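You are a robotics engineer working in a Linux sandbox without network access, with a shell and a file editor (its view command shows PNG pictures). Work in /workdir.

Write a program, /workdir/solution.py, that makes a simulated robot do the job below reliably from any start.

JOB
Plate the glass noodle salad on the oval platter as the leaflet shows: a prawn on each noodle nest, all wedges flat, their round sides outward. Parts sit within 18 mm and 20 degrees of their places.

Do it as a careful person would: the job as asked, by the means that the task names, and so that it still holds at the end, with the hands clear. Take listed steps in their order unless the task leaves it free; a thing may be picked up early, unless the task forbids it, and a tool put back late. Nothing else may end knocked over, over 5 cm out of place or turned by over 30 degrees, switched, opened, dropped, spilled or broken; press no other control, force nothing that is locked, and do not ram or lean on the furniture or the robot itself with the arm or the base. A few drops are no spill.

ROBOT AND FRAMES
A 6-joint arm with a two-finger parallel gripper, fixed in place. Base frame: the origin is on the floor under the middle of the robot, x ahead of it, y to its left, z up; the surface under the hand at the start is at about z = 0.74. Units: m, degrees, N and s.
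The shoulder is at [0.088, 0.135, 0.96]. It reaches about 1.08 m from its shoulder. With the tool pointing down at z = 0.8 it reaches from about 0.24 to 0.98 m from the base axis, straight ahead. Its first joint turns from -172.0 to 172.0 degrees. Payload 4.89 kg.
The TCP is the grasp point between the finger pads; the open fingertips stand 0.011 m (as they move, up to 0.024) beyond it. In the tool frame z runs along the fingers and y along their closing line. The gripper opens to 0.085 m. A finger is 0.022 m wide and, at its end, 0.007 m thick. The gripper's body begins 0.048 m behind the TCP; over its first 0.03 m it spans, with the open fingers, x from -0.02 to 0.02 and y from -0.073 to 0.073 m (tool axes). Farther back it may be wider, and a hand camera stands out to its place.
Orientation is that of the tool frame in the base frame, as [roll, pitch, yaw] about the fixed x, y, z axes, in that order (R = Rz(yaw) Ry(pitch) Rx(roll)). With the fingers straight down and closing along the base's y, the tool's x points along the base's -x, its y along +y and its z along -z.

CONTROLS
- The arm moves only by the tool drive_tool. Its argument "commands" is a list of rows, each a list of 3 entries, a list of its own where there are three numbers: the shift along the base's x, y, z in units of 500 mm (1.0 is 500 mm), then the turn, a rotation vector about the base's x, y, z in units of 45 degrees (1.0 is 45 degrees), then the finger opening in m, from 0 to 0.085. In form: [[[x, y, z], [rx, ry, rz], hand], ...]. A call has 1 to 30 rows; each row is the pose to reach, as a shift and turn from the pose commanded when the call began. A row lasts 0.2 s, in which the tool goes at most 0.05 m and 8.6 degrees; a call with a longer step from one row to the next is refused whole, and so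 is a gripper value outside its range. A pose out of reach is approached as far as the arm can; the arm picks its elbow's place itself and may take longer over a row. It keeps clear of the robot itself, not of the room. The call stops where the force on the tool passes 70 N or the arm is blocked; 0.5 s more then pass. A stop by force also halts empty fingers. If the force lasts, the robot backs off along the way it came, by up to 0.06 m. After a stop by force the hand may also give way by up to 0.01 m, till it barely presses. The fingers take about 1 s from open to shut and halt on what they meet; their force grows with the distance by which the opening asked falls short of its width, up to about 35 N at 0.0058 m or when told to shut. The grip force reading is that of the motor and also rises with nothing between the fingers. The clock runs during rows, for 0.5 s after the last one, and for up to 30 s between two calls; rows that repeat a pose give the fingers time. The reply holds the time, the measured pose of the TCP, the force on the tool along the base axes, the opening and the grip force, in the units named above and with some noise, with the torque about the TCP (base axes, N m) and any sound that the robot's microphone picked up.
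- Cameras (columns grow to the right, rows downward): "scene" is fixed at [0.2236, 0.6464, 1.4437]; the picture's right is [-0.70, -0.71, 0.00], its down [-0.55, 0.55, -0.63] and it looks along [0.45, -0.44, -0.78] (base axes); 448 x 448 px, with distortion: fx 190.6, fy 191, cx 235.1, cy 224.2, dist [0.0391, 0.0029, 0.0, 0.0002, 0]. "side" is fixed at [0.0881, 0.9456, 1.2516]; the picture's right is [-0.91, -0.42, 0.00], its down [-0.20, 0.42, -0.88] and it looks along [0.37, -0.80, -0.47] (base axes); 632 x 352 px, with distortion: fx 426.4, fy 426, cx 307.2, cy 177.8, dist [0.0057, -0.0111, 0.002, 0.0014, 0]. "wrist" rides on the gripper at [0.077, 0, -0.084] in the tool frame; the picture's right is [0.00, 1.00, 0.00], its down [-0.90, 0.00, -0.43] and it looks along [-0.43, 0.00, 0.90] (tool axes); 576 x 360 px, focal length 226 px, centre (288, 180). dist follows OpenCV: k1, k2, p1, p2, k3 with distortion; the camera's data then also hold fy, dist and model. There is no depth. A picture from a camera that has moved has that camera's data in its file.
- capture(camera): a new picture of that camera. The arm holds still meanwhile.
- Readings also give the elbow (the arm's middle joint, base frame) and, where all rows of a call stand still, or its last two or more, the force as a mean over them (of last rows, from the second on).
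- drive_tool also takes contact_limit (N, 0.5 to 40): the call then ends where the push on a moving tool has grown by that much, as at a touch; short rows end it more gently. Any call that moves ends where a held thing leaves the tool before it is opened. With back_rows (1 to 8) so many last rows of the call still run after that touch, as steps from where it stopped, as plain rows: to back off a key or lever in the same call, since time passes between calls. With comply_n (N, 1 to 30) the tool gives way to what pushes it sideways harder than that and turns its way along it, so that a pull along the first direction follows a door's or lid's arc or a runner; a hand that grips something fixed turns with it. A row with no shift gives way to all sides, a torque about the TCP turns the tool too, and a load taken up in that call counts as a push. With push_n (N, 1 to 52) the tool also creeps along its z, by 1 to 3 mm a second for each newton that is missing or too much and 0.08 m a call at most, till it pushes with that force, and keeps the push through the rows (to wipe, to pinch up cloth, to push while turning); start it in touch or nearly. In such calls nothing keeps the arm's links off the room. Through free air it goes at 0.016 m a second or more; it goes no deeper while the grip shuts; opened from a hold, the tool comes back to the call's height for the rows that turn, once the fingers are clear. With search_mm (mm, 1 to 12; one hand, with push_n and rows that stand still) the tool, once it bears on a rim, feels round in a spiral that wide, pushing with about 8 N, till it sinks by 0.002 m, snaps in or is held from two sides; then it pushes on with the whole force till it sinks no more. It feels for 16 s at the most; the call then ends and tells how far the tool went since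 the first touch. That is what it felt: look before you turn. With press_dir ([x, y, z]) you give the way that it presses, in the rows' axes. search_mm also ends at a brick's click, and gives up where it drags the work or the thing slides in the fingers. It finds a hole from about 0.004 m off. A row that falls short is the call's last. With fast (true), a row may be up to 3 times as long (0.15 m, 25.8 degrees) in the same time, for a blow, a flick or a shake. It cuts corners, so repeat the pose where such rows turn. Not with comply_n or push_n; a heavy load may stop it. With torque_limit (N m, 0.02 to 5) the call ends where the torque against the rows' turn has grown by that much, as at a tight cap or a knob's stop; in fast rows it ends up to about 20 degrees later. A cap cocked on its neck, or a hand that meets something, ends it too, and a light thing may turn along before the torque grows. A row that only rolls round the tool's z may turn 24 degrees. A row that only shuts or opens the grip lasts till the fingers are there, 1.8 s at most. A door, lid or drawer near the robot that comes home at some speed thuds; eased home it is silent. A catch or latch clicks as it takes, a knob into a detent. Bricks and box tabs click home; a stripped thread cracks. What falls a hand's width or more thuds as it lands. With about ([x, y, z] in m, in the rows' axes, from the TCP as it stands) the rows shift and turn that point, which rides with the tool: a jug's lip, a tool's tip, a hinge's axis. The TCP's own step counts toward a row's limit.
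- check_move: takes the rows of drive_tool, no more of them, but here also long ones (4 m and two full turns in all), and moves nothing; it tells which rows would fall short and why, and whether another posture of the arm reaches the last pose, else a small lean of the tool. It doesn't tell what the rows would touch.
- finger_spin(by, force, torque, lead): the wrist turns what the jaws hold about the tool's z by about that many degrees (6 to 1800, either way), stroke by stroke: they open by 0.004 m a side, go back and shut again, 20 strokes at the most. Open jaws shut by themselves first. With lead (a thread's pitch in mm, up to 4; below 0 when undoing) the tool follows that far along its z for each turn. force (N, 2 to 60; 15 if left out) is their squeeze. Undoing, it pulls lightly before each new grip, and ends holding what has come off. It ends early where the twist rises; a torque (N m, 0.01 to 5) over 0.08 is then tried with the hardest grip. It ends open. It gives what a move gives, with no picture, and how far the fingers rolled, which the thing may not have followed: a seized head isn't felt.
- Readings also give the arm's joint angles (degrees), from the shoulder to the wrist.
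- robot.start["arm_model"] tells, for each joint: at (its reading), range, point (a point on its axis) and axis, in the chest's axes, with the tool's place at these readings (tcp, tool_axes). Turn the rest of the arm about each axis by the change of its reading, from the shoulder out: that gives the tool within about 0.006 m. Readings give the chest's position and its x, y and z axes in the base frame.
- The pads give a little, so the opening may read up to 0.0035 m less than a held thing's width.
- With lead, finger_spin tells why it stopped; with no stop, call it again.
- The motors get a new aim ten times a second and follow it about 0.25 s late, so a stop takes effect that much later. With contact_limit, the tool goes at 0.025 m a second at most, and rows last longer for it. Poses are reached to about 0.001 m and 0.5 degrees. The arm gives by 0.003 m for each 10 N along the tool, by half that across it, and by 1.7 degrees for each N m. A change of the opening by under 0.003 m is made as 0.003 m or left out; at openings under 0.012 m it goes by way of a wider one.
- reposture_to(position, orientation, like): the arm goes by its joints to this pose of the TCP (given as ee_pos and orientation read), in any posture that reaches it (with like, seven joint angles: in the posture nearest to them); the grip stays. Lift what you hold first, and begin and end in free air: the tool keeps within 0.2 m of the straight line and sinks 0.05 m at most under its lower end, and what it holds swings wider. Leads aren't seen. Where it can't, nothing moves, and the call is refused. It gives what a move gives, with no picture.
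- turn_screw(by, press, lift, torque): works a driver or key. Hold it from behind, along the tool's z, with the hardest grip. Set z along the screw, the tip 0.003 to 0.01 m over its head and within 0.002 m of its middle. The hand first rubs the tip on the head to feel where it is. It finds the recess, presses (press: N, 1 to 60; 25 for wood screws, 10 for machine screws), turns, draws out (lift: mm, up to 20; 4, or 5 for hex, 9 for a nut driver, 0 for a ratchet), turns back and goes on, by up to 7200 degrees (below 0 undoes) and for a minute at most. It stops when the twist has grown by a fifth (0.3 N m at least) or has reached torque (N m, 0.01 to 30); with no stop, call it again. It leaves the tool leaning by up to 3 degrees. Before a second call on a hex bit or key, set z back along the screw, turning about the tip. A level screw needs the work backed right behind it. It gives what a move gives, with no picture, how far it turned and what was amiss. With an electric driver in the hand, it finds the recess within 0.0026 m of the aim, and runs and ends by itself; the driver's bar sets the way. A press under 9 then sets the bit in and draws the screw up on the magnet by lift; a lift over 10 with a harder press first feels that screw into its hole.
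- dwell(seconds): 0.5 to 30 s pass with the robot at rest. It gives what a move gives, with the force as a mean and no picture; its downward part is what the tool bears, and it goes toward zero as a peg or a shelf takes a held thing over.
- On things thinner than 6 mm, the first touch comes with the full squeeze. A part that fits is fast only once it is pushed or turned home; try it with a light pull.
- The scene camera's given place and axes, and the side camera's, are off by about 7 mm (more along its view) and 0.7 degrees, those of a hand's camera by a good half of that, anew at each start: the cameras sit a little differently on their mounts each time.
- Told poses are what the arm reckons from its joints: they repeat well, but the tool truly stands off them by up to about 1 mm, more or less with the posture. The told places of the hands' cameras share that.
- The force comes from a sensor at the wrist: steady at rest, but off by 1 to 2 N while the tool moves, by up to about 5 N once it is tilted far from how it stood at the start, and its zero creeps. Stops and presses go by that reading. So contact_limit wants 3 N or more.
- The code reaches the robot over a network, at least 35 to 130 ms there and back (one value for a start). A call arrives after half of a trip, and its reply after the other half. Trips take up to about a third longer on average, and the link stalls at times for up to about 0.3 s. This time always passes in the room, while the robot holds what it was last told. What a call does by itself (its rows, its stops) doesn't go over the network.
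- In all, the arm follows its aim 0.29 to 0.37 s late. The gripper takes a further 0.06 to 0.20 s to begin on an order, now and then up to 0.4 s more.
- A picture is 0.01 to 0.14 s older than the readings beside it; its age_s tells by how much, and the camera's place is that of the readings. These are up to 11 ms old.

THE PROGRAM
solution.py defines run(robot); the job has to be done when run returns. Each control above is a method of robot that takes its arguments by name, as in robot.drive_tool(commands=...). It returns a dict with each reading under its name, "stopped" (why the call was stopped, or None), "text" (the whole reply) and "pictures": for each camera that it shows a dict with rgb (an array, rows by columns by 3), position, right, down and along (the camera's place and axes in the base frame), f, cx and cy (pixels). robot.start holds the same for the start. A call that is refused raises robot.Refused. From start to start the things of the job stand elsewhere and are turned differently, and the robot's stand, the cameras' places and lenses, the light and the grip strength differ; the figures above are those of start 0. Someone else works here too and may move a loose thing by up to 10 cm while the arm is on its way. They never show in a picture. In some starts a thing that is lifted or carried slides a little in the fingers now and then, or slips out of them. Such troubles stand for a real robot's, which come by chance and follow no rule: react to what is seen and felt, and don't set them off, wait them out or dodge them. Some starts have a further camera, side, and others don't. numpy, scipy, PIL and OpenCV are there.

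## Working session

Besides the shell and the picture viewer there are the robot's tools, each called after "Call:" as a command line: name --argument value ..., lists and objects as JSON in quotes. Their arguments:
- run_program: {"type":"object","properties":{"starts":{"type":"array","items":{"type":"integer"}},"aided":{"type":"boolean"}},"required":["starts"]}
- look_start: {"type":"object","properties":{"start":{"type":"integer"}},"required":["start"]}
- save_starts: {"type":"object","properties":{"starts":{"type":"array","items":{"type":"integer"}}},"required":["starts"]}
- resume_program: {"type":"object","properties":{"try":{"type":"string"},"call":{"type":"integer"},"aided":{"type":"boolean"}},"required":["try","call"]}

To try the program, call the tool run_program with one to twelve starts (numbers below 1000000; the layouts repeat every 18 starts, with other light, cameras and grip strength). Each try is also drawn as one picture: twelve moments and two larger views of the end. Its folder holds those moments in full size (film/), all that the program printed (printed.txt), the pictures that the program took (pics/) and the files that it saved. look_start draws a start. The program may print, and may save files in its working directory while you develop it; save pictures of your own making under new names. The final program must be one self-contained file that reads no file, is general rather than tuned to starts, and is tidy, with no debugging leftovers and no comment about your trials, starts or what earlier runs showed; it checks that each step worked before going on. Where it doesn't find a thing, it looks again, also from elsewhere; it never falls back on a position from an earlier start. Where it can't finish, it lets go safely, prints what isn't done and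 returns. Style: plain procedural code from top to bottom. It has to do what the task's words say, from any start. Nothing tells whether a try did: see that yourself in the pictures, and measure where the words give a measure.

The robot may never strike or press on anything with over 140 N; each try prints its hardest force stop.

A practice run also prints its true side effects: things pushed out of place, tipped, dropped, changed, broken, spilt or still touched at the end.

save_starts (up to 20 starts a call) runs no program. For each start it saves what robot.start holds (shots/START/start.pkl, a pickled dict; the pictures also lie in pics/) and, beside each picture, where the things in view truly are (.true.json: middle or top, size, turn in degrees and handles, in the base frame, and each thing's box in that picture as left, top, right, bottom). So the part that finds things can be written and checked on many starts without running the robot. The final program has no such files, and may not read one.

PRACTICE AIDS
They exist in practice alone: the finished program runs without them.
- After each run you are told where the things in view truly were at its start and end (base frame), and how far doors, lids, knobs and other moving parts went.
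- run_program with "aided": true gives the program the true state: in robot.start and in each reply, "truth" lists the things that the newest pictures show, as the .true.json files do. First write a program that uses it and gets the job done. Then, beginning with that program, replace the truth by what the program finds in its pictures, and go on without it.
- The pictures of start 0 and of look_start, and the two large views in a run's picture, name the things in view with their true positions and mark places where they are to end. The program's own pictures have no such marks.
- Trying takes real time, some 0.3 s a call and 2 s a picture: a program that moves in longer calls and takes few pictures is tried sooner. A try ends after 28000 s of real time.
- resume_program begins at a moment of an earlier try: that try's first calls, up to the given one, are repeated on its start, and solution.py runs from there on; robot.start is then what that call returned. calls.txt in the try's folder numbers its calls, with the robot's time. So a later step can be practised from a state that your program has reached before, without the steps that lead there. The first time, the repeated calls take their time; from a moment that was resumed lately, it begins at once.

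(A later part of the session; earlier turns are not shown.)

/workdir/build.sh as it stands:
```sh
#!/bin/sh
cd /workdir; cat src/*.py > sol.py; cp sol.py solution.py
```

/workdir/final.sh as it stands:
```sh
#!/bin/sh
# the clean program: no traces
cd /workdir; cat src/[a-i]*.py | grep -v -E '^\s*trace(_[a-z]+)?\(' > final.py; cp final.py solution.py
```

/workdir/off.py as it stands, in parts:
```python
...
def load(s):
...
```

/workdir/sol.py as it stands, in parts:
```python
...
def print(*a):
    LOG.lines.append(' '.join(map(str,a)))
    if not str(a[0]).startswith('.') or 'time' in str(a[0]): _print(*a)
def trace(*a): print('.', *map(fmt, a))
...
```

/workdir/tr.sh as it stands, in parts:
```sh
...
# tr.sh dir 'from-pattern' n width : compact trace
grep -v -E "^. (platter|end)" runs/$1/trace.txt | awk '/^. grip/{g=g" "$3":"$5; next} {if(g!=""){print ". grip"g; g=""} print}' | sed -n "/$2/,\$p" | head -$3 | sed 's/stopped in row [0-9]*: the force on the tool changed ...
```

Call:
run_program --starts '[221,223]' --aided true

```text
start 221: the program ran to its end; ended at 1174 s after 1019 calls; force stops 0; side effects: none; picture: runs/027_start221/film.png
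truly, at the start (base frame, m): oval platter middle [0.549, 0.031, 0.751], turned -88.0 degrees; glass noodle nest middle [0.361, -0.235, 0.763], turned -15.0 degrees; prawn middle [0.347, -0.385, 0.757], turned -122.0 degrees; glass noodle nest middle [0.49, -0.23, 0.763], turned -107.0 degrees; prawn middle [0.532, -0.316, 0.757], turned 4.0 degrees; glass noodle nest middle [0.623, -0.212, 0.763], turned 92.0 degrees; prawn middle [0.367, -0.105, 0.747], turned -39.0 degrees; tomato wedge middle [0.376, 0.106, 0.746], turned 92.0 degrees; onion wedge middle [0.359, 0.394, 0.756], turned -41.0 degrees; tomato wedge middle [0.452, 0.28, 0.756], turned -107.0 degrees; onion wedge middle [0.452, 0.37, 0.756], turned -90.0 degrees; tomato wedge middle [0.528, 0.28, 0.756], turned -73.0 degrees; onion wedge middle [0.499, 0.351, 0.756], turned -172.0 degrees; tomato wedge middle [0.601, 0.312, 0.756], turned 10.0 degrees; onion wedge middle [0.629, 0.484, 0.746], turned -157.0 degrees; lime wedge middle [0.515, -0.385, 0.756], turned -107.0 degrees
truly, at the end (base frame, m): oval platter middle [0.549, 0.031, 0.751], turned -88.0 degrees; glass noodle nest middle [0.55, -0.029, 0.759], turned -13.0 degrees; prawn middle [0.546, 0.088, 0.779], turned -89.0 degrees; glass noodle nest middle [0.549, 0.031, 0.759], turned -82.0 degrees; prawn middle [0.549, 0.029, 0.779], turned -49.0 degrees; glass noodle nest middle [0.549, 0.087, 0.759], turned 95.0 degrees; prawn middle [0.549, -0.029, 0.779], turned -8.0 degrees; tomato wedge middle [0.49, 0.106, 0.752], turned 92.0 degrees; onion wedge middle [0.61, 0.005, 0.752], turned -88.0 degrees; tomato wedge middle [0.488, 0.051, 0.752], turned 92.0 degrees; onion wedge middle [0.608, 0.059, 0.752], turned -88.0 degrees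; tomato wedge middle [0.49, 0.0, 0.752], turned 92.0 degrees; onion wedge middle [0.602, 0.111, 0.752], turned -88.0 degrees; tomato wedge middle [0.495, -0.05, 0.752], turned 92.0 degrees; onion wedge middle [0.607, -0.044, 0.752], turned -88.0 degrees; lime wedge middle [0.576, -0.088, 0.752], turned -178.0 degrees
The nest did not come up.
The nest did not get to its place.
The nest is not where it seemed to be.
The nest did not come up.
The nest did not come up.
The bowl did not come up.
. time 1174.1 real 1020

start 223: the program ran to its end; ended at 908 s after 783 calls; force stops 0; side effects: none; picture: runs/027_start223/film.png
truly, at the start (base frame, m): oval platter middle [0.57, 0.126, 0.751], turned -94.0 degrees; glass noodle nest middle [0.656, -0.273, 0.763], turned -118.0 degrees; prawn middle [0.375, -0.031, 0.747], turned 98.0 degrees; glass noodle nest middle [0.54, -0.13, 0.763], turned -107.0 degrees; prawn middle [0.493, -0.215, 0.757], turned -67.0 degrees; glass noodle nest middle [0.664, -0.102, 0.763], turned 164.0 degrees; tomato wedge middle [0.373, 0.442, 0.751], turned -77.0 degrees; onion wedge middle [0.432, 0.491, 0.756], turned 96.0 degrees; tomato wedge middle [0.513, 0.394, 0.756], turned -154.0 degrees; onion wedge middle [0.504, 0.465, 0.756], turned -88.0 degrees; tomato wedge middle [0.582, 0.377, 0.756], turned -71.0 degrees; onion wedge middle [0.58, 0.467, 0.756], turned -105.0 degrees; tomato wedge middle [0.382, 0.197, 0.746], turned -102.0 degrees; onion wedge middle [0.684, 0.448, 0.756], turned 122.0 degrees; lime wedge middle [0.565, -0.285, 0.756], turned -107.0 degrees; lime wedge middle [0.866, -0.181, 0.746], turned 34.0 degrees
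truly, at the end (base frame, m): oval platter middle [0.57, 0.126, 0.751], turned -94.0 degrees; glass noodle nest middle [0.567, 0.069, 0.759], turned -121.0 degrees; prawn middle [0.566, 0.07, 0.779], turned -14.0 degrees; glass noodle nest middle [0.57, 0.127, 0.759], turned -66.0 degrees; prawn middle [0.571, 0.127, 0.779], turned -56.0 degrees; glass noodle nest middle [0.576, 0.184, 0.759], turned 161.0 degrees; prawn middle [0.576, 0.184, 0.779], turned -96.0 degrees; tomato wedge middle [0.509, 0.053, 0.752], turned 86.0 degrees; onion wedge middle [0.62, 0.046, 0.752], turned -94.0 degrees; tomato wedge middle [0.508, 0.104, 0.752], turned 87.0 degrees; onion wedge middle [0.628, 0.096, 0.752], turned -94.0 degrees; tomato wedge middle [0.511, 0.156, 0.752], turned 86.0 degrees; onion wedge middle [0.632, 0.148, 0.752], turned -94.0 degrees; tomato wedge middle [0.519, 0.209, 0.752], turned 86.0 degrees; onion wedge middle [0.631, 0.201, 0.752], turned -94.0 degrees; lime wedge middle [0.583, 0.007, 0.752], turned 176.0 degrees
. time 908.5 real 792
```

```bash
cd /workdir && ./final.sh && grep -v -E "^. (platter|end|way|look)" runs/027_start221/trace.txt | awk '/^. grip/{g=g" "$3":"$4":"$5; next} {if(g!=""){print ". grip"g; g=""} print}' | sed 's/stopped in row [0-9]*: the force on the tool changed[^[]*/TOUCH /' | cut -c1-170 | head -70
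```

```text
. short TOUCH [0.5481, 0.0298, 0.7702] [0.0, -0.1, 0.5] 0.0 30.8 40.0 [0.0002, 0.0002, -0.0201] [-12.3, 23.6, 0.0, 125.9, 149.8, 90.1, -15.2] []
. touch [0.5481, 0.0298, 0.7702] [0.0, -0.1, 0.5] TOUCH 
. calibrated [0.5483, 0.03, 0.7461] 92.2191 [5.124, 0.7986, -2.3155, 1.0812, -2.2282, 3.5518] 868 [5.2781, 0.0334, 0.0382]
. calibrated [0.5484, 0.0299, 0.7461] 92.0645 [4.987, 0.9852, -2.3449, 0.3253, -1.749, 0.8135] 1524 [5.3471, 0.031, 0.0357]
. stock nest[490, -230, 763] y0 t0 s1.67 err[0, 0, 0],0,t0 | tomato[600, 312, 757] y11 t0 s1.66 err[-1, 0, 1],1,t0 | onion[451, 369, 757] y-90 t0 s1.64 err[-1, -1, 1],0,t
. table [0.1253, -0.2647, 0.5369, -0.6603, 0.7481] boards ['[0.308, 0.228]', '[0.309, 0.189]'] leaflet [0.714, 0.009, 0.7401]
. step ('nest', -0.058, 0.0, 0) 1 71.1
. plan nest cost 1.7 width 0.0520 entry 0.0650 snug False lean 0 rel [-0.0, 0.0, 0.0126] goal [0.5463, 0.0879, 0.7596] 
. down None [0.1458, -0.2104, 0.38] [-0.3, -0.7, 0.1]
. grip 0.0512:0.0516:[0.3] 0.0508:0.0516:[0.5] 0.0504:0.0513:[1.6]
. held nest None f1.6 true [-1.9, -0.2, 0.9] y93 t0
. held nest None f1.3 true [-2.3, -0.9, 0.7] y93 t1
. placed [-0.2413, -0.4069, 0.6] None [0.0, -0.9, 0.6] 1.5
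. step ('nest', 0.0, 0.0, 0) 1 142.3
. plan nest cost 1.7 width 0.0520 entry 0.0650 snug False lean 0 rel [-0.0, 0.0, 0.0126] goal [0.5484, 0.0299, 0.7596] 
. down None [-0.7945, 1.0785, 0.68] [-0.2, -0.4, 0.3]
. grip 0.0512:0.0513:[0.8]
. held nest 0.42 f0.1 []
. placed [0.5, -0.6, 0.2237] None [0.5, -0.4, 0.5] 0.1
The nest did not come up.
. step ('nest', 0.0, 0.0, 0) 2 173.0
. plan nest cost 1.7 width 0.0520 entry 0.0650 snug False lean 0 rel [0.0, 0.0, 0.0126] goal [0.5484, 0.0299, 0.7596] 
. down None [-0.1469, 0.3314, -0.62] [-0.4, -1.1, 0.6]
. grip 0.0512:0.0513:[0.8]
. held nest None f0.4 true [0.3, -0.9, 0.4] y-103 t0
. held nest 0.51 f0.1 []
. placed [0.1, 0.1, -0.0115] None [0.2, -1.3, 0.3] 0.2
The nest did not get to its place.
. step ('nest', 0.0, 0.0, 0) 3 212.8
The nest is not where it seemed to be.
. step ('nest', 0.0, 0.0, 0) 4 255.8
. plan nest cost 7.5 width 0.0518 entry 0.0648 snug False lean 26 rel [-0.0, 0.002, 0.014] goal [0.3998, -0.4704, 0.7652] STAGE
. down None [0.2603, -0.0097, -0.3899] [-0.3, -1.9, 0.8]
. grip 0.051:0.0513:[0.8] 0.0506:0.0513:[0.0] 0.0502:0.0501:[0.1] 0.0498:0.0504:[0.1] 0.0494:0.0495:[1.0] 0.049:0.0501:[0.8]
. held nest 0.37 f0.1 []
. placed [-0.1, -0.2, -0.3017] None [-0.2, -2.0, 0.7] 0.1
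The nest did not come up.
. step ('nest', 0.0, 0.0, 0) 5 321.0
. plan nest cost 1.7 width 0.0520 entry 0.0650 snug False lean 18 rel [-0.0, -0.0, 0.0126] goal [0.5484, 0.0299, 0.7596] 
. down None [-0.5978, -0.1654, 0.1466] [-0.1, 0.0, -0.3]
. grip 0.0512:0.0516:[0.9] 0.0508:0.0516:[0.6]
. held nest 0.35 f0.1 []
. placed [0.2, -0.2, 0.513] None [0.1, 0.3, 0.4] 0.0
The nest did not come up.
. step ('nest', 0.0, 0.0, 0) 6 358.0
. plan nest cost 1.7 width 0.0520 entry 0.0650 snug False lean 21 rel [0.0, 0.0, 0.0126] goal [0.5484, 0.0299, 0.7596] 
. down None [-0.2473, -0.13, -0.2046] [0.5, 0.4, 0.3]
. grip 0.0512:0.0513:[0.0] 0.0508:0.0513:[0.1] 0.0504:0.0504:[0.5] 0.05:0.0507:[0.6]
. held nest None f0.8 true [1.1, 0.4, 1.2] y-100 t22
. held nest None f0.4 true [1.2, -0.1, 1.8] y-98 t1
. placed [-0.0094, 0.2858, -0.1288] None [0.0, -0.8, 0.2] 1.2
. step ('nest', 0.058, 0.0, 0) 1 407.3
. plan nest cost 1.7 width 0.0518 entry 0.0648 snug False lean 0 rel [-0.0, -0.0, 0.0127] goal [0.5505, -0.028, 0.7596] 
. down None [0.1799, -0.5058, -0.1543] [0.2, -0.3, -0.2]
. grip 0.051:0.0516:[0.6] 0.0506:0.0513:[1.5]
. held nest None f1.5 true [-1.1, 0.5, -0.0] y-15 t0
. held nest None f2.1 true [-0.5, 0.7, 0.7] y-15 t0
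. placed [-0.3203, -0.1822, -0.1] None [0.3, -0.2, -0.2] 1.0
. step ('prawn', 0.058, 0.0, 80) 1 444.9
. plan prawn cost 2.1 width 0.0398 entry 0.0528 snug False lean 0 rel [-0.0005, 0.0006, 0.0178] goal [0.55, -0.0289, 0.7791] 
. down None [0.2892, -0.2929, 0.2846] [-0.7, -0.4, 0.5]
. grip 0.0398:0.0399:[0.0] 0.0394:0.0399:[0.0] 0.039:0.0387:[0.3] 0.0386:0.0387:[0.1] 0.0382:0.0384:[1.0]
. held prawn None f1.1 true [0.5, 0.6, 0.4] y0 t0
. held prawn None f0.8 true [0.5, -0.2, -0.0] y0 t0
. placed [-0.472, -0.2132, 0.1533] None [0.0, -0.2, 0.2] 0.9
. step ('prawn', 0.0, 0.0, 40) 1 498.3
. plan prawn cost 2.1 width 0.0398 entry 0.0528 snug False lean 0 rel [-0.0005, 0.0006, 0.0178] goal [0.5482, 0.0303, 0.7791] 
. down None [0.2467, -0.0662, 0.3846] [-0.1, -0.3, 0.7]
. grip 0.0398:0.0405:[0.1] 0.0394:0.0393:[0.0] 0.039:0.0393:[0.1] 0.0386:0.0384:[0.7] 0.0382:0.0387:[0.4] 0.0378:0.0384:[1.7]
. held prawn None f1.9 true [-0.4, 0.5, 0.9] y-0 t0
```

```bash
cd /workdir && grep -v -E "^. (platter|end|way|look)" runs/027_start221/trace.txt | awk '/^. grip/{g=g" "$3":"$4":"$5; next} {if(g!=""){print ". grip"g; g=""} print}' | sed 's/stopped in row [0-9]*: the force on the tool changed[^[]*/TOUCH /' | cut -c1-170 | sed -n '/bowl/,$p' | head -40; grep -E "^. (grip|held|plan)" runs/027_start223/trace.txt | awk '/^. grip/{g=g" "$3":"$4":"$5; next} {if(g!=""){print ". grip"g; g=""} print}' | cut -c1-120 | head -40
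```

```text
. step ('bowl', -0.115, 0.0, 0) 1 1057.0
. plan bowl cost 1.3 width 0.0500 entry 0.0630 snug False lean 0 rel [-0.0, 0.0, 0.016] goal [0.5443, 0.1449, 0.7586] 
. down None [-0.0563, -0.2831, -0.2667] [-0.9, -1.2, 0.2]
. grip 0.047:0.0483:[40.1]
. short stopped in row 4: the held thing left the tool; the commanded pose is now the measured one [0.685, -0.3969, 0.8036] [-1.0, -1.6, -0.7] 0.0477 0.0 1077.1 [-0.0005,
. held bowl 0.34 f0.1 []
. placed [0.3, -0.3, 0.4435] None [-1.2, -2.2, 0.4] 0.0
The bowl did not come up.
. step ('bowl', -0.115, 0.0, 0) 2 1090.7
. plan bowl cost 1.3 width 0.0500 entry 0.0630 snug False lean 0 rel [0.0, 0.0, 0.016] goal [0.5443, 0.1449, 0.7586] 
. down None [-0.5995, -0.5163, -0.4667] [-1.2, -2.0, 0.0]
. grip 0.047:0.0495:[20.2]
. held bowl None f20.2 []
. held bowl None f19.7 []
. placed [0.4121, -0.1699, -0.1] None [-1.9, -1.9, -0.1] 19.9
. time 1174.1 real 1020
. plan nest cost 1.7 width 0.0520 entry 0.0650 snug False lean 0 rel [-0.0, 0.0, 0.0126] goal [0.5734, 0.1849, 0.7594] 
. grip 0.0512:0.0515:[0.6] 0.0508:0.0513:[1.2]
. held nest None f1.7 true [-1.2, -0.4, 0.4] y164 t0
. held nest None f1.6 true [-1.3, -0.2, 0.3] y164 t0
. plan nest cost 1.7 width 0.0520 entry 0.0650 snug False lean 0 rel [-0.0, 0.0, 0.0126] goal [0.5697, 0.127, 0.7594] 
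. grip 0.0512:0.0513:[0.5] 0.0508:0.0513:[0.0] 0.0504:0.0508:[0.9]
. held nest None f0.4 true [-0.0, 0.1, -0.2] y-107 t0
. held nest None f1.4 true [0.1, -0.2, 0.1] y-107 t1
. plan nest cost 1.7 width 0.0518 entry 0.0648 snug False lean 0 rel [-0.0, -0.0, 0.0127] goal [0.566, 0.0691, 0.7594] 
. grip 0.051:0.0515:[1.1]
. held nest None f1.1 true [-0.3, -0.3, -0.0] y-117 t0
. held nest None f0.7 true [-0.4, 0.1, -0.4] y-118 t0
. plan prawn cost 2.1 width 0.0398 entry 0.0528 snug False lean 0 rel [-0.0005, 0.0006, 0.0178] goal [0.5668, 0.0701, 0.
. grip 0.0398:0.0405:[0.1] 0.0394:0.0391:[0.1] 0.039:0.0391:[0.1] 0.0386:0.0389:[0.6] 0.0382:0.0389:[0.6]
. held prawn None f0.8 true [1.5, 0.7, 0.6] y-0 t0
. held prawn None f0.8 true [1.2, 0.7, -0.2] y-0 t1
. plan prawn cost 2.1 width 0.0398 entry 0.0528 snug False lean 0 rel [-0.0005, 0.0006, 0.0178] goal [0.5702, 0.1275, 0.
. grip 0.0398:0.0405:[0.0] 0.0394:0.0391:[0.1] 0.039:0.0391:[0.1] 0.0386:0.0389:[0.6] 0.0382:0.0389:[0.4] 0.0378:0.0384:
. held prawn None f1.4 true [0.1, 0.4, -0.2] y-3 t0
. held prawn None f1.2 true [-0.8, 0.4, 0.4] y-2 t0
. plan prawn cost 2.1 width 0.0398 entry 0.0528 snug False lean 0 rel [-0.0005, 0.0006, 0.0178] goal [0.5751, 0.1853, 0.
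. grip 0.0398:0.0405:[0.0] 0.0394:0.0391:[0.0] 0.039:0.0391:[0.1] 0.0386:0.0389:[0.6] 0.0382:0.0389:[0.6]
. held prawn None f0.7 true [-1.9, 0.2, 0.1] y-2 t0
. held prawn None f1.0 true [-1.2, 0.8, 0.2] y-2 t0
. plan onion cost 1.9 width 0.0210 entry 0.0340 snug False lean 0 rel [-0.0035, -0.0001, 0.0198] goal [0.6305, 0.2013, 0
. grip 0.0206:0.0207:[1.2]
. held onion None f0.5 true [-0.8, -0.1, 0.2] y-0 t0
. held onion None f1.0 true [0.3, -0.5, -0.1] y-0 t0
. plan onion cost 1.3 width 0.0210 entry 0.0340 snug False lean 0 rel [0.0005, -0.0001, 0.0198] goal [0.6312, 0.1491, 0.
. grip 0.0206:0.0207:[0.1] 0.0202:0.0205:[1.4]
. held onion None f2.0 true [1.2, -0.5, 0.5] y0 t0
. held onion None f1.0 true [1.6, -0.6, 0.2] y-0 t0
. plan onion cost 1.3 width 0.0210 entry 0.0340 snug False lean 0 rel [0.0005, -0.0001, 0.0198] goal [0.6279, 0.0972, 0.
. grip 0.0206:0.0207:[0.2] 0.0202:0.0207:[0.0] 0.0198:0.0205:[1.2]
. held onion None f1.8 true [0.8, 0.1, -0.3] y0 t0
. held onion None f1.3 true [1.3, -0.2, 0.2] y0 t0
. plan onion cost 1.3 width 0.0210 entry 0.0340 snug False lean 0 rel [0.0005, -0.0001, 0.0198] goal [0.6206, 0.0456, 0.
. grip 0.0206:0.0207:[0.4] 0.0202:0.0207:[0.1] 0.0198:0.0205:[1.4]
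. held onion None f1.2 true [1.1, 0.2, -0.5] y-0 t0
. held onion None f1.5 true [0.6, 0.1, -0.6] y-0 t1
```

```bash
cd /workdir && cat > t56.py <<'EOF'
# grip statistics over traced runs
import glob,re,sys,collections
rows=[]
for d in sorted(glob.glob('runs/0*/trace.txt')):
    n=int(d.split('/')[1][:3])
    if n<14 or n in (15,16,17,18,25): continue
    T=open(d).read().split('\n')
    cur=None
    for l in T:
        if l.startswith('. plan '):
            m=re.match(r'. plan (\w+) .*width ([\d.]+).* lean (\d+)',l)
            cur=dict(run=d.split('/')[1],kind=m[1],width=float(m[2]),lean=int(m[3]),g=[],held=[],res='ok'); rows.append(cur)
        elif cur is None: continue
        elif l.startswith('. grip'):
            m=re.match(r'. grip ([\d.]+) ([\d.]+) \[([^\]]*)\]',l)
            if m: cur['g'].append((float(m[1]),float(m[3].split(',')[-1])))
        elif l.startswith('. held'): cur['held'].append(l.split()[4])
        elif 'did not come up' in l: cur['res']='NOTUP'
        elif 'did not get' in l: cur['res']='LOST'
        elif 'left the tool' in l: cur['left']=True
        elif l.startswith('. step'): cur=None
for kind in ('nest','prawn','onion','tomato','lime','bowl'):
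    R=[r for r in rows if r['kind']==kind and r['g']]
    print(kind,len(R),collections.Counter(r['res'] for r in R))
    if kind!='bowl':
        for lo,hi in ((0,.65),(.65,.85),(.85,1.15),(1.15,1.6),(1.6,3),(3,99)):
            S=[r for r in R if lo<=r['g'][-1][1]<hi]
            one=[r for r in S if len(r['g'])<2 or r['g'][-2][1]<.44]; two=[r for r in S if r not in one]
            print('   last force',lo,hi,'single',len(one),'fail',sum(r['res']!='ok' for r in one),'| twice',len(two),'fail',sum(r['res']!='ok' for r in two))
    for r in R:
        if r['res']!='ok': print('     ',r['run'],r['res'],r.get('left',''),'lean',r['lean'],r['width'],r['g'][-4:],r['held'])
EOF
python3 t56.py
```

```text
nest 143 Counter({'ok': 128, 'NOTUP': 10, 'LOST': 5})
   last force 0 0.65 single 0 fail 0 | twice 6 fail 2
   last force 0.65 0.85 single 14 fail 3 | twice 4 fail 2
   last force 0.85 1.15 single 41 fail 2 | twice 3 fail 0
   last force 1.15 1.6 single 35 fail 4 | twice 18 fail 0
   last force 1.6 3 single 3 fail 0 | twice 19 fail 2
   last force 3 99 single 0 fail 0 | twice 0 fail 0
      014_start22 LOST  lean 0 0.0518 [(0.051, 0.9)] ['f0.9', 'f0.1']
      014_start22 LOST  lean 22 0.0518 [(0.051, 1.2)] ['f0.9', 'f1.5']
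      014_start34 NOTUP  lean 14 0.052 [(0.0512, 1.2)] ['f0.1']
      019_start117 NOTUP  lean 0 0.052 [(0.0512, 0.7), (0.0508, 0.7)] ['f0.1']
      020_start128 NOTUP  lean 8 0.0518 [(0.051, 0.2), (0.0506, 1.2)] ['f0.1']
      023_start142 NOTUP  lean 14 0.0518 [(0.051, 0.4), (0.0506, 1.4)] ['f0.1']
      023_start159 LOST  lean 13 0.0518 [(0.051, 1.0)] ['f0.6', 'f0.0']
      024_start128 NOTUP  lean 8 0.0518 [(0.051, 0.4), (0.0506, 1.4), (0.0502, 0.6)] ['f0.0']
      024_start128 NOTUP  lean 10 0.0518 [(0.051, 0.6), (0.0506, 1.9)] ['f0.0']
      024_start159 NOTUP  lean 0 0.052 [(0.0512, 0.0), (0.0508, 0.1), (0.0504, 0.8)] ['f0.1']
      024_start159 LOST  lean 13 0.0518 [(0.051, 0.4), (0.0506, 1.4), (0.0502, 1.7)] ['f1.3', 'f0.1']
      027_start221 NOTUP  lean 0 0.052 [(0.0512, 0.8)] ['f0.1']
      027_start221 LOST  lean 0 0.052 [(0.0512, 0.8)] ['f0.4', 'f0.1']
      027_start221 NOTUP  lean 26 0.0518 [(0.0502, 0.1), (0.0498, 0.1), (0.0494, 1.0), (0.049, 0.8)] ['f0.1']
      027_start221 NOTUP  lean 18 0.052 [(0.0512, 0.9), (0.0508, 0.6)] ['f0.1']
prawn 134 Counter({'ok': 126, 'LOST': 4, 'NOTUP': 4})
   last force 0 0.65 single 4 fail 3 | twice 18 fail 3
   last force 0.65 0.85 single 22 fail 1 | twice 9 fail 1
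   last force 0.85 1.15 single 39 fail 0 | twice 9 fail 0
   last force 1.15 1.6 single 13 fail 0 | twice 11 fail 0
   last force 1.6 3 single 3 fail 0 | twice 6 fail 0
   last force 3 99 single 0 fail 0 | twice 0 fail 0
      014_start22 LOST  lean 0 0.0398 [(0.0398, 0.0), (0.0394, 0.0), (0.039, 0.0), (0.0386, 0.8)] ['f1.0', 'f1.1']
      014_start22 LOST  lean 0 0.0398 [(0.0394, 0.1), (0.039, 0.1), (0.0386, 0.5), (0.0382, 0.8)] ['f0.4', 'f0.4']
      014_start22 LOST  lean 0 0.0396 [(0.0392, 0.0), (0.0388, 0.0), (0.0384, 0.5), (0.038, 0.6)] ['f0.5', 'f0.6']
      014_start22 LOST  lean 0 0.0398 [(0.0394, 0.1), (0.039, 0.0), (0.0386, 0.7), (0.0382, 0.4)] ['f1.0', 'f1.0']
      014_start33 NOTUP  lean 13 0.0398 [(0.0394, 0.1), (0.039, 0.1), (0.0386, 0.5), (0.0382, 0.6)] ['f0.0']
      020_start137 NOTUP  lean 44 0.0407 [(0.0363, 0.1), (0.0359, 0.0), (0.0355, 0.0), (0.0351, 0.1)] []
      020_start137 NOTUP  lean 44 0.0407 [(0.0363, 0.1), (0.0359, 0.1), (0.0355, 0.0), (0.0351, 0.1)] []
      020_start137 NOTUP  lean 30 0.0377 [(0.0333, 0.0), (0.0329, 0.1), (0.0325, 0.1), (0.0321, 0.0)] []
onion 166 Counter({'ok': 165, 'NOTUP': 1})
   last force 0 0.65 single 0 fail 0 | twice 1 fail 0
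   last force 0.65 0.85 single 7 fail 1 | twice 2 fail 0
   last force 0.85 1.15 single 35 fail 0 | twice 1 fail 0
   last force 1.15 1.6 single 50 fail 0 | twice 2 fail 0
   last force 1.6 3 single 64 fail 0 | twice 4 fail 0
   last force 3 99 single 0 fail 0 | twice 0 fail 0
      014_start28 NOTUP  lean 15 0.021 [(0.0206, 0.8)] ['f0.0']
tomato 169 Counter({'ok': 166, 'NOTUP': 3})
   last force 0 0.65 single 2 fail 0 | twice 4 fail 1
   last force 0.65 0.85 single 21 fail 0 | twice 2 fail 0
   last force 0.85 1.15 single 72 fail 1 | twice 6 fail 1
   last force 1.15 1.6 single 48 fail 0 | twice 6 fail 0
   last force 1.6 3 single 7 fail 0 | twice 1 fail 0
   last force 3 99 single 0 fail 0 | twice 0 fail 0
      014_start25 NOTUP  lean 0 0.025 [(0.0246, 0.6), (0.0242, 0.9)] ['f0.0']
      023_start150 NOTUP  lean 18 0.025 [(0.0246, 0.9)] ['f0.2']
      024_start150 NOTUP  lean 15 0.025 [(0.0246, 0.5), (0.0242, 0.6)] ['f0.0']
lime 83 Counter({'ok': 82, 'LOST': 1})
   last force 0 0.65 single 0 fail 0 | twice 0 fail 0
   last force 0.65 0.85 single 8 fail 0 | twice 0 fail 0
   last force 0.85 1.15 single 17 fail 0 | twice 0 fail 0
   last force 1.15 1.6 single 32 fail 1 | twice 0 fail 0
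   last force 1.6 3 single 25 fail 0 | twice 1 fail 0
   last force 3 99 single 0 fail 0 | twice 0 fail 0
      019_start117 LOST  lean 0 0.019 [(0.0186, 0.1), (0.0182, 1.3)] ['f1.6', 'f1.2']
bowl 43 Counter({'ok': 39, 'LOST': 3, 'NOTUP': 1})
      019_start123 LOST  lean 0 0.05 [(0.047, 17.3)] ['f17.5', 'f17.7']
      020_start137 LOST True lean 0 0.0498 [(0.0468, 20.5)] ['f20.6', 'f0.1']
      020_start142 LOST  lean 29 0.0498 [(0.0468, 16.2)] ['f15.8']
      027_start221 NOTUP True lean 0 0.05 [(0.047, 40.1)] ['f0.1']
```

```bash
cd /workdir && ls runs | tr '\n' ' ' | cut -c1-900; echo; for d in runs/009* runs/010*; do echo == $d; f=$d/trace.txt; [ -f $f ] || f=$d/printed.txt; grep -E "plan|grip|held" $f | awk '/plan/{k=$3} k=="nest"' | cut -c1-110 | head -24; done
```

```text
002_start0 003_start0 004_start0 005_start0 005_start13 005_start2 005_start5 006_start0 006_start1 006_start2 006_start3 006_start4 006_start5 006_start6 006_start7 006_start8 007_start10 007_start11 007_start12 007_start13 007_start14 007_start15 007_start16 007_start17 007_start9 008_start3 009_start0 009_start17 009_start6 009_start8 010_start0 010_start8 011_start18 011_start27 011_start30 011_start35 012_start36 012_start53 012_start54 012_start71 012_start72 012_start90 013_start17 013_start35 013_start53 013_start71 014_start19 014_start20 014_start22 014_start23 014_start25 014_start28 014_start29 014_start31 014_start32 014_start33 014_start34 015_start4 015_start8 016_start4 016_start8 017_start1 017_start2 017_start3 017_start5 017_start6 017_start7 018_start0 018_start12 018_start9 019_start108 019_start111 019_start112 019_start114 019_start116 019_start117 019_start120 019

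== runs/009_start0
. plan nest cost 1.7 width 0.0520 entry 0.0650 snug False lean 0 rel [-0.0, 0.0, 0.0126] goal [0.5242, 0.1932,
. grip 0.0502 0.0509 [1.6, 1.5, 1.8]
. grip 0.0496 0.0506 [2.7, 2.3, 2.8]
. plan nest cost 1.8 width 0.0520 entry 0.0650 snug False lean 0 rel [-0.0, 0.0, 0.0156] goal [0.5238, 0.1352,
. grip 0.0502 0.0509 [1.6, 1.8, 1.6]
. grip 0.0496 0.0509 [1.7, 2.3, 2.6]
. plan nest cost 1.8 width 0.0518 entry 0.0648 snug False lean 0 rel [-0.0, -0.0, 0.0127] goal [0.5233, 0.0772
. grip 0.05 0.0506 [0.0, 0.0, 0.0]
. grip 0.0494 0.0493 [0.1, 0.1, 0.1]
. grip 0.0488 0.0493 [0.1, 0.1, 0.0]
. grip 0.0482 0.0483 [0.1, 0.0, 0.1]
. grip 0.0476 0.0474 [0.0, 0.1, 0.1]
. grip 0.047 0.0474 [0.0, 0.1, 0.1]
. grip 0.0464 0.0464 [0.1, 0.1, 0.0]
. grip 0.0458 0.0464 [0.0, 0.1, 0.1]
. plan nest cost 1.7 width 0.0518 entry 0.0648 snug False lean 0 rel [-0.0, -0.0, 0.0127] goal [0.5233, 0.0772
. grip 0.05 0.0506 [0.8, 1.1, 0.9]
. grip 0.0494 0.0499 [1.1, 1.3, 1.4]
. grip 0.0488 0.0486 [24.0, 0.0, 0.0]
. grip 0.0482 0.0483 [0.9, 1.3, 1.1]
. grip 0.0476 0.048 [1.1, 1.7, 2.2]
. grip 0.047 0.0477 [2.2, 2.7, 2.5]
== runs/009_start17
. plan nest cost 1.7 width 0.0518 entry 0.0648 snug False lean 0 rel [-0.0, -0.0, 0.0127] goal [0.3198, 0.4449
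. grip 0.05 0.0509 [1.0, 0.9, 0.7]
. grip 0.0494 0.0506 [1.6, 1.5, 1.1]
. grip 0.0488 0.0499 [7.3, 2.0, 2.6]
. plan nest cost 1.8 width 0.0518 entry 0.0648 snug False lean 0 rel [-0.0, -0.0, 0.0157] goal [0.3671, 0.4785
. grip 0.05 0.0512 [2.1, 2.1, 1.8]
. grip 0.0494 0.0512 [2.2, 1.9, 2.8]
. plan nest cost 1.7 width 0.0518 entry 0.0648 snug False lean 0 rel [-0.0, -0.0, 0.0127] goal [0.4144, 0.512,
. grip 0.05 0.0512 [2.3, 1.8, 1.3]
. grip 0.0494 0.0509 [3.2, 3.3, 3.0]
== runs/009_start6
. plan nest cost 1.7 width 0.0520 entry 0.0650 snug False lean 0 rel [-0.0, 0.0, 0.0126] goal [0.5551, 0.1104,
. grip 0.0502 0.0508 [0.9, 1.5, 0.9]
. grip 0.0496 0.0504 [2.3, 2.4, 1.9]
. plan nest cost 1.7 width 0.0520 entry 0.0650 snug False lean 0 rel [-0.0, 0.0, 0.0126] goal [0.4974, 0.1045,
. grip 0.0502 0.0513 [1.6, 1.5, 1.8]
. grip 0.0496 0.0508 [2.3, 1.9, 2.1]
. grip 0.049 0.0504 [4.0, 4.4, 4.1]
. plan nest cost 1.7 width 0.0520 entry 0.0650 snug False lean 0 rel [-0.0, 0.0, 0.0126] goal [0.4397, 0.0987,
. grip 0.0502 0.0513 [1.4, 1.5, 1.1]
. grip 0.0496 0.0508 [1.9, 2.3, 2.1]
. grip 0.049 0.0504 [3.7, 3.7, 4.6]
== runs/009_start8
. plan nest cost 1.7 width 0.0520 entry 0.0650 snug False lean 0 rel [-0.0, 0.0, 0.0126] goal [0.5456, 0.1738,
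. grip 0.0502 0.0512 [1.3, 1.5, 1.8]
. grip 0.0496 0.0508 [4.6, 2.8, 2.2]
. plan nest cost 1.7 width 0.0520 entry 0.0650 snug False lean 0 rel [-0.0, 0.0, 0.0126] goal [0.5448, 0.1158,
. grip 0.0502 0.0508 [1.2, 1.6, 1.5]
. grip 0.0496 0.0504 [0.6, 3.0, 3.0]
. plan nest cost 1.7 width 0.0518 entry 0.0648 snug False lean 0 rel [-0.0, -0.0, 0.0127] goal [0.544, 0.0578,
. grip 0.05 0.0508 [1.6, 1.2, 1.0]
. grip 0.0494 0.05 [4.0, 4.6, 4.2]
== runs/010_start0
== runs/010_start8
```

```bash
cd /workdir && python3 - <<'EOF'
import pickle,numpy as np
for s in range(18):
    d=pickle.load(open(f'data/d{s}.pkl','rb'))
    t=[t for t in d['truth'] if 'platter' in t['name']][0]
    print(s,np.round(t['centre'],3),t['yaw'],'bearing',round(np.degrees(np.arctan2(t['centre'][1],t['centre'][0]))), {k:v for k,v in t.items() if k not in('centre','yaw','name','box','size')} if s==0 else '')
EOF
cat src/a_head.py; cat src/g_survey.py
```

```text
0 [0.522 0.136 0.751] -90.0 bearing 15 {'tilt': 0, 'foot_top_z': [0.74, 0.762]}
1 [0.36  0.506 0.751] -43.0 bearing 55 
2 [0.515 0.084 0.751] -86.0 bearing 9 
3 [0.46  0.026 0.751] -16.0 bearing 3 
4 [0.413 0.453 0.751] -42.0 bearing 48 
5 [0.549 0.031 0.751] -88.0 bearing 3 
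6 [0.498 0.105 0.751] -174.0 bearing 12 
7 [0.57  0.126 0.751] -94.0 bearing 12 
8 [0.545 0.116 0.751] -91.0 bearing 12 
9 [0.373 0.39  0.751] -45.0 bearing 46 
10 [0.356 0.611 0.751] -50.0 bearing 60 
11 [0.407 0.532 0.751] -43.0 bearing 53 
12 [0.354 0.449 0.751] -42.0 bearing 52 
13 [0.509 0.117 0.751] -89.0 bearing 13 
14 [0.494 0.439 0.751] 135.0 bearing 42 
15 [0.593 0.071 0.751] 5.0 bearing 7 
16 [0.431 0.137 0.751] 149.0 bearing 18 
17 [0.366 0.478 0.751] -145.0 bearing 53 
"""Plate the glass noodle salad on the oval platter as the leaflet shows it.

The hand camera is calibrated on the platter's leaf, the table is mapped, and then each part is looked at from
near by, gripped gently, set on its place and checked there. Lengths are in metres, angles in degrees.
"""
from types import SimpleNamespace

import cv2
import numpy as np
from scipy import ndimage
from scipy.interpolate import CubicSpline
from scipy.optimize import least_squares, linprog
from scipy.spatial.transform import Rotation

# The leaflet's steps in their order: kind, place on the platter (x to the right, y to the far side) and turn.
# A wedge's own y points to its round side, a prawn's own x to the gap between its head and its tail.
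RECIPE = [
    ("nest", -0.058, 0.0, 0), ("nest", 0.0, 0.0, 0), ("nest", 0.058, 0.0, 0),
    ("prawn", 0.058, 0.0, 80), ("prawn", 0.0, 0.0, 40), ("prawn", -0.058, 0.0, 0),
    ("onion", -0.078, 0.056, 0), ("onion", -0.026, 0.060, 0), ("onion", 0.026, 0.060, 0), ("onion", 0.078, 0.056, 0),
    ("tomato", -0.078, -0.056, 180), ("tomato", -0.026, -0.060, 180),
    ("tomato", 0.026, -0.060, 180), ("tomato", 0.078, -0.056, 180),
    ("lime", 0.118, 0.022, -90), ("lime", 0.118, -0.022, -90),
    ("bowl", -0.115, 0.0, 0),
]
SIZE = {
    "nest": (0.052, 0.052, 0.026), "prawn": (0.039, 0.039, 0.013), "onion": (0.046, 0.021, 0.013),
    "tomato": (0.046, 0.025, 0.013), "lime": (0.038, 0.019, 0.013), "bowl": (0.050, 0.050, 0.024),
}
WEDGES = ("onion", "tomato", "lime")
ROUND = ("nest", "bowl")
LEAF = (0.142, 0.0885)
RIM = 1.22  # the platter's outer edge, in sizes of the leaf
LEAF_HEIGHT = 0.006
RIM_HEIGHT = 0.022
LEAFLET = (0.42, 0.30)
LEAFLET_LEAN = 30
BOARD_HEIGHT = 0.010
LEVEL = np.cos(np.radians(45))  # a part whose own z rises less than this has tumbled
UP = np.array([0.0, 0.0, 1.0])
DOWN = np.diag([-1.0, 1.0, -1.0])


# ---------------------------------------------------------------- geometry

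def turn(axis, angle):
    return Rotation.from_rotvec(np.multiply.outer(angle, unit(np.asarray(axis, float))), degrees=True).as_matrix()


def unit(v):
    return v / (np.linalg.norm(v, axis=-1, keepdims=True) + 1e-12)


def heading(v):
    return np.degrees(np.arctan2(v[1], v[0]))


def wrap(angle):
    return (angle + 180) % 360 - 180


def at_height(xy, z):
    xy = np.asarray(xy, float)[..., :2]
    return np.concatenate([xy, np.broadcast_to(z, xy.shape[:-1])[..., None]], -1)


def grid(*axes):
    return np.stack(np.meshgrid(*axes, indexing="ij"), -1).reshape(-1, len(axes))


def ring(radius, z, count=36):
    t = np.linspace(0, 2 * np.pi, count + 1)
    return at_height(np.c_[radius * np.cos(t), radius * np.sin(t)], z)


def oval_size(points):
    """For points in the platter's frame, the size of the rounded oblong through them: 1 on the leaf's edge."""
    return (np.abs(points[..., :2] / LEAF) ** 2.97).sum(-1) ** (1 / 2.97)


def oval(size, count=120):
    rays = ring(1.0, 0.0, count)[:-1]
    return rays * size / oval_size(rays)[:, None]


def posed(pose, points):
    """Points given in the frame of a pose (p, R), in the base frame."""
    return np.asarray(points) @ pose.R.T + pose.p


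def local(pose, points):
    return (points - pose.p) @ pose.R


def apart(a, b):
    return float(np.linalg.norm(a[:2] - b[:2]))


def tilt_of(R):
    """How far a frame's z is from the vertical, up or down."""
    return float(np.degrees(np.arccos(min(abs(R[2, 2]), 1.0))))


def angle_between(a, b):
    return float(np.degrees(Rotation.from_matrix(a @ b.T).magnitude()))


def shifted(pose, shift):
    return make_pose(pose.p + shift, pose.R)


def carried_along(pose, old, new):
    """Where a pose ends up if it rides on a frame that goes from old to new."""
    return make_pose(posed(new, local(old, pose.p)), new.R @ old.R.T @ pose.R)


def make_pose(p, R, **more):
    return SimpleNamespace(p=np.asarray(p, float), R=np.asarray(R, float), **more)


# ---------------------------------------------------------------- looking round

DIRECT = 0.03  # a look is trusted in full this far round its aim


def camera_over(point, z, yaw):
    """The upright tool pose at height z whose camera is over the point."""
    R = turn(UP, yaw) @ DOWN
    return make_pose(at_height(point - 0.077 * R[:, 0], z), R)


def find_platter(world):
    """Bring the hand over the platter and give its rough pose, or None."""
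    start = world.robot.start
    level = at_height([0.3, 0.15], 0.74 + LEAF_HEIGHT)
    z = level[2] + HIGH
    guess = spot_platter([make_view(picture) for picture in start["pictures"].values()], level, 0.8, 0.02)
    here = tool_pose(world)
    move(world, make_pose(at_height(here.p, z), here.R))
    hunches = [] if guess is None else [guess.p]
    for spot in hunches + [turn(UP, azimuth) @ [0.55, 0, level[2]] for azimuth in (25, 50, 0)]:
        move(world, camera_over(spot - 0.05 * unit(at_height(spot, 0.0)), z, heading(spot)))
        views = [make_view(snap(world))]
        rough = spot_platter(views, spot, 0.4, 0.02)
        if rough is not None:
            return spot_platter(views, rough.p, 0.04, 0.005)
    return None


def fit_views(world, pictures, platter, mount):
    """Fit the platter, the hand camera's mount and the rim's white to pictures; tells whether these agree."""
    world.platter, world.mount, agreeing = fit_leaf(pictures, platter, mount, True)
    views = [make_view(picture, world.mount) for picture in pictures]
    world.white = rim_white(views, world.platter)
    world.views = [develop(view, world.white) for view in views]
    trace("calibrated", world.platter.p, heading(world.platter.R[:, 0]), world.mount * 1e3, agreeing, world.white)
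    return agreeing > 200


def calibrate(world, platter):
    """Measure the platter and the hand camera by pictures and a touch on the leaf; tells whether that worked."""
    pictures = []
    for height, yaws in ((HIGH, (0, 80, 140)), (0.15, (140, 50, -40, -140)), (HIGH, (-140, -80))):
        for yaw in heading(platter.p) - 12 + np.array(yaws):
            move(world, camera_over(platter.p - 0.04 * turn(UP, yaw)[:, 0], platter.p[2] + height, yaw))
            pictures.append(snap(world))
    platter, mount, _ = fit_leaf(pictures, platter, np.zeros(6), True)
    set_fingers(world, 0.0)
    on_leaf = make_pose(platter.p + tip_of(0.0) * UP, turn(UP, heading(platter.p)) @ DOWN)
    move(world, shifted(on_leaf, 0.1 * UP))
    move(world, shifted(on_leaf, 0.025 * UP))
    drive(world, line(world, tool_pose(world), shifted(on_leaf, -0.02 * UP), 0.002), contact_limit=4)
    trace("touch", world.state["ee_pos"], world.state["force"], world.state["stopped"])
    if world.state["stopped"]:
        platter.p[2] = world.state["ee_pos"][2] - tip_of(0.0)
    move(world, shifted(on_leaf, 0.15 * UP))
    set_fingers(world, OPEN)
    return fit_views(world, pictures, platter, mount)


def sweep(world):
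    """Pictures of the whole table from above."""
    views = []
    for row, x in enumerate((world.near + 0.07, 0.0, 0.16)):
        for y in (0.35, 0.0, -0.35)[::(-1) ** row]:
            spot = posed(world.table, [x, y, 0.0])
            yaws = heading(world.table.R[:, 0]) + np.array([0, 15, -15])
            poses = [camera_over(spot * [pull, pull, 1], spot[2] + HIGH, yaw)
                     for pull in (1, 0.92, 0.84) for yaw in yaws]
            pose = next((pose for pose in poses if headroom(world, pose, hand_points(OPEN), []) > 0.01), None)
            if pose is not None and travel(world, pose):
                views.append(look(world))
    return views


def is_missing(world, kind):
    return sum(part.kind == kind for part in world.parts) < sum(step[0] == kind for step in RECIPE)


def take_stock(world, views):
    """Replace what is known of the parts that lie about by the surest that the views show; gives the rest."""
    found = find_parts(world, views, world.table.p, 0.7)
    world.parts = [part for part in world.parts if on_platter(world, part.p) or not is_upright(part)]
    others = []
    for part in found:
        if not any(clashes(part, other) for other in world.parts):
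            (world.parts if is_missing(world, part.kind) else others).append(part)
    trace_parts("stock", world.parts)
    return others


def survey(world):
    """Find the platter, map the table and find the parts; tells whether that worked."""
    for _ in range(3):
        platter = find_platter(world)
        if platter is not None and calibrate(world, platter):
            break
    else:
        return False
    map_table(world)
    map_leaflet(world)
    fit_views(world, [view.picture for view in world.views + sweep(world)], world.platter, world.mount)
    map_table(world)
    map_leaflet(world)
    map_boards_and_cloth(world)
    if world.platter.R[:, 1] @ world.table.R[:, 0] < 0:
        world.platter.R = turn(UP, 180) @ world.platter.R
    take_stock(world, world.views)
    return True


def on_platter(world, point):
    return oval_size(local(world.platter, point)) < 1.05


def viewpoints(world, point, standoff, liked):
    """Pairs of tool poses from which the point is seen straight down and from the side, the handiest first."""
    options = []
    for yaw, pitch, extra in grid(np.arange(0, 360, 20), [0, 15, -15, 30, -30], [0.0, 0.05, 0.16]):
        R = turn(UP, heading(-liked[:, 0]) + yaw) @ turn([0, 1, 0], pitch) @ DOWN
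        options.append((abs(wrap(yaw)) / 60 + abs(pitch) / 10 + 60 * extra, R, standoff + extra))
    for _, R, distance in sorted(options, key=lambda option: option[0]):
        offsets = [0.04 + 0.3 * distance, 0, distance + 0.01], [0, 0, distance]
        pair = [aloft(world, make_pose(point - R @ offset, R), hand_points(OPEN)) for offset in offsets]
        if all(headroom(world, pose, hand_points(OPEN), world.parts, 0.005) > 0.008 for pose in pair):
            yield pair


def aloft(world, pose, points):
    """The pose, raised as far as the points on the tool need to be at travelling height."""
    return shifted(pose, max(world.table.p[2] + CRUISE - posed(pose, points)[:, 2].min(), 0.0) * UP)


def find_tumbled(world, views, point, radius, found, sought):
    """Tumbled parts: those known at the point that are not found for sure, and a missing one of the sought kind."""
    clear = [part for part in found if part.sure > SURE]
    doubts = [(part.kind, part.p) for part in world.parts
              if apart(part.p, point) < DIRECT and not is_covered(part, clear)
              and not any(other.kind == part.kind and apart(other.p, part.p) < DIRECT for other in clear)]
    if sought and all(any(clashes(part, old) for old in world.parts) for part in clear if part.kind == sought):
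        for level in world.table.p[2] + np.array([0.005, 0.02, 0.04]):
            for spot in spots_for(world, views, sought, point, radius, level):
                explained = any(apart(spot, part.p) < 0.012 and spot[2] < part.p[2] + 0.03 for part in clear)
                if not explained and all(kind != sought or apart(spot, other) > 0.008 for kind, other in doubts):
                    doubts.append((sought, spot))
    tumbled = []
    for kind, spot in doubts:
        if all(in_sight(world, view, spot) for view in views):
            others = [part for part in clear + world.parts if part.kind != kind or apart(part.p, spot) > 0.02]
            tumbled.append(identify_tumbled(world, views, kind, spot, others))
    return [part for part in surest(tumbled)
            if all(other.sure < min(SURE, part.sure - 0.3) for other in found if clashes(part, other))]


def update_parts(world, views, point, radius, sought):
    """Bring what is known of the parts round a point up to date; gives the doubtful sightings of the sought kind.

    A part has to show in the newest view, and only one that should lie right at the point is struck off if it doesn't.
    A prawn's turn is unsure from the side, so there the known turn is kept if it is about the same.
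    """
    def in_view(part, rule):
        return apart(part.p, point) < radius and rule(in_sight(world, view, part.p) for view in views)

    def is_gone(part):
        glimpsed = part.sure > 1 and any(other.kind == part.kind and apart(other.p, part.p) < 0.004 for other in found)
        return apart(part.p, point) < DIRECT and in_view(part, all) and not (glimpsed or is_covered(part, found))

    found = find_parts(world, views, point, radius, [part for part in world.parts if in_view(part, all)])
    found = surest(found + find_tumbled(world, views, point, radius, found, sought))
    found = [part for part in found if not in_view(part, all) or shape_fit(views[-1:], part.kind, part) > 0.5]
    trace_look(world, point, views, found)
    world.parts = [part for part in world.parts if not is_gone(part)]
    for part in found:
        rivals = [other for other in world.parts if clashes(part, other)]
        direct = apart(part.p, point) < DIRECT
        for other in rivals:
            if not direct and part.kind == other.kind == "prawn" and angle_between(part.R, other.R) < 20:
                part.R, part.stance = other.R, other.stance
        better = (direct or part.sure > SURE) and in_view(part, all) and not is_covered(part, found)
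        if part.sure > 1 and in_view(part, any) and (better or not rivals):
            world.parts = [other for other in world.parts if not clashes(part, other)] + [part]
    return [part for part in found if part.kind == sought and not any(clashes(part, other) for other in world.parts)]


def doubt_plated(world):
    """Put the parts on the platter in doubt, and give them; a covered one is vouched for by what lies on it."""
    plated = [part for part in world.parts if on_platter(world, part.p)]
    for part in plated:
        part.sure *= is_covered(part, plated)
    return plated


def follow_platter(world, pictures):
    """Check in new pictures where the platter is; tells whether it has moved, and so probably what lies on it."""
    old = world.platter
    new, _, agreeing = fit_leaf(pictures, old, world.mount, False)
    trace("platter", (new.p - old.p) * 1e3, angle_between(new.R, old.R), agreeing)
    views = [make_view(picture, world.mount) for picture in pictures]
    rough = spot_platter(views, old.p, 0.13, 0.007) if agreeing < 25 * len(views) else None
    if rough is not None:
        rough.R = rough.R if rough.R[:, 0] @ old.R[:, 0] > 0 else turn(UP, 180) @ rough.R
        new, _, agreeing = fit_leaf(pictures, rough, world.mount, False)
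    if agreeing < 25 * len(views) or (apart(new.p, old.p) < 0.004 and angle_between(new.R, old.R) < 2.5):
        return False
    trace("PLATTER MOVED", (new.p - old.p) * 1e3, angle_between(new.R, old.R), agreeing)
    for part in doubt_plated(world):
        vars(part).update(vars(carried_along(part, old, new)))
    world.platter = new
    return True


def inspect(world, point, standoff=0.065, liked=None, sought=None):
    """Look at a point from two places and update the parts round it; gives doubtful ones of the sought kind."""
    if world.gap != OPEN:
        set_fingers(world, OPEN)
    pairs = viewpoints(world, point, standoff, tool_pose(world).R if liked is None else liked)
    for pair, _ in zip(pairs, range(6)):
        views = [look(world) for pose in pair if travel(world, pose)]
        if len(views) == 2:
            if on_platter(world, point):
                follow_platter(world, [view.picture for view in views])
            return update_parts(world, views, point, 0.02 + 0.8 * standoff, sought)
    return []


def hunt(world, kind, points, standoff, liked=None):
    """Look at one point after another, and closely at doubtful sightings, while a part of that kind is missing."""
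    for point in points:
        for hint in inspect(world, point, standoff, liked, kind)[:2] if is_missing(world, kind) else ():
            if is_missing(world, kind):
                inspect(world, hint.p, sought=kind)


def settle_doubts(world):
    """Look at each part that is in doubt, unless the look at a neighbour has settled that."""
    for part in list(world.parts):
        if part.sure == 0 and any(part is other for other in world.parts) and not is_covered(part, world.parts):
            inspect(world, part.p)
```

Call:
look_start --start 14

```text
time: 0.0
ee_pos: [0.3751, 0.2836, 1.0086]
orientation: [-180.0, -0.1, -180.0]
force: [0.0, 0.0, 0.0]
moment: [0.0, 0.0, 0.0]
finger_gap: 0.0853
grip_force: 0.1
joint angles: [23.5, -9.2, 0.0, 118.4, 109.1, 89.9, 23.5]
elbow: [-0.0051, -0.0212, 1.3801]
chest position: [-0.0001, -0.0, 0.9601]
chest axes: [[1.0, 0.0, 0.0], [0.0, 1.0, 0.0], [0.0, 0.0, 1.0]]
pictures: runs/028_start14/pics/000_scene.png, runs/028_start14/pics/000_wrist.png, runs/028_start14/pics/000_side.png
```

```bash
cd /workdir && cat t26.py; ls start0 start0/pics; ls -d start* 2>/dev/null
```

```text
from off import *
ims=[]
for s in (0,3,6,14,15,16,17,1):
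    D,plat,V,C,white=load(s)
    yaw=D['truth'][0]['yaw']
    if abs(wrap(heading(plat.R[:,0])-yaw))>90: plat.R=turn(UP,180)@plat.R
    P=sheet(plat,np.arange(-.19,.19,.001),np.arange(-.125,.125,.001))
    im,d=mosaic(V,P,lambda v,px:sample(v.picture['rgb'].astype(np.float32),px))
    im=np.clip(im.transpose(1,0,2)[::-1]*1.3,0,255).astype(np.uint8)[...,::-1].copy()
    cv2.putText(im,f'{s} yaw {yaw}',(3,14),0,.5,(0,0,255)); ims.append(im)
cv2.imwrite('pics/a.png',mont(ims,4))
start0:
pics

start0/pics:
000_scene.json
000_scene.png
000_side.json
000_side.png
000_wrist.json
000_wrist.png
start0
```

View /workdir/runs/028_start14/pics/000_scene.png

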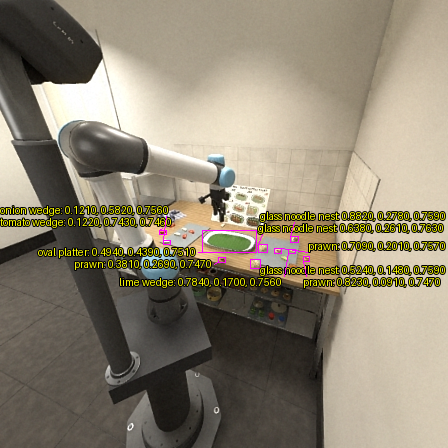

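View /workdir/runs/028_start14/pics/000_wrist.png

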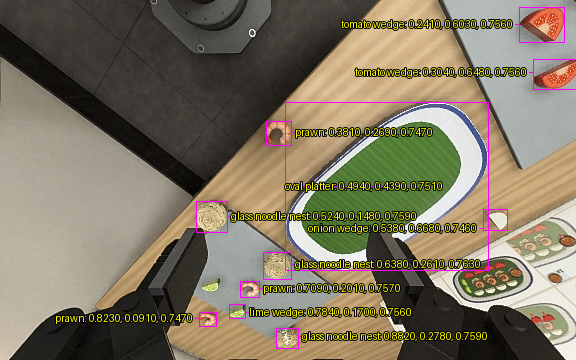

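View /workdir/runs/028_start14/pics/000_side.png

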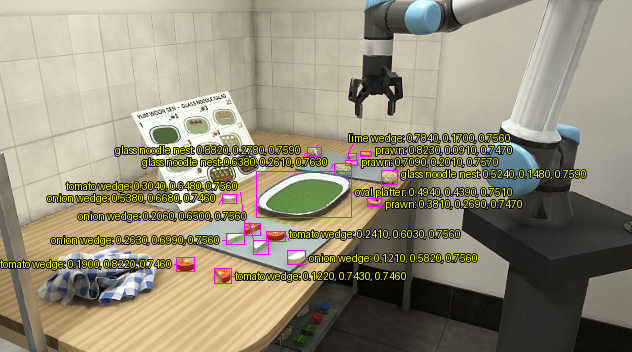

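```bash
cd /workdir && export OMP_NUM_THREADS=1 OPENBLAS_NUM_THREADS=1 && ./build.sh && python3 t26.py; ./final.sh
```

```text
(no output)
```

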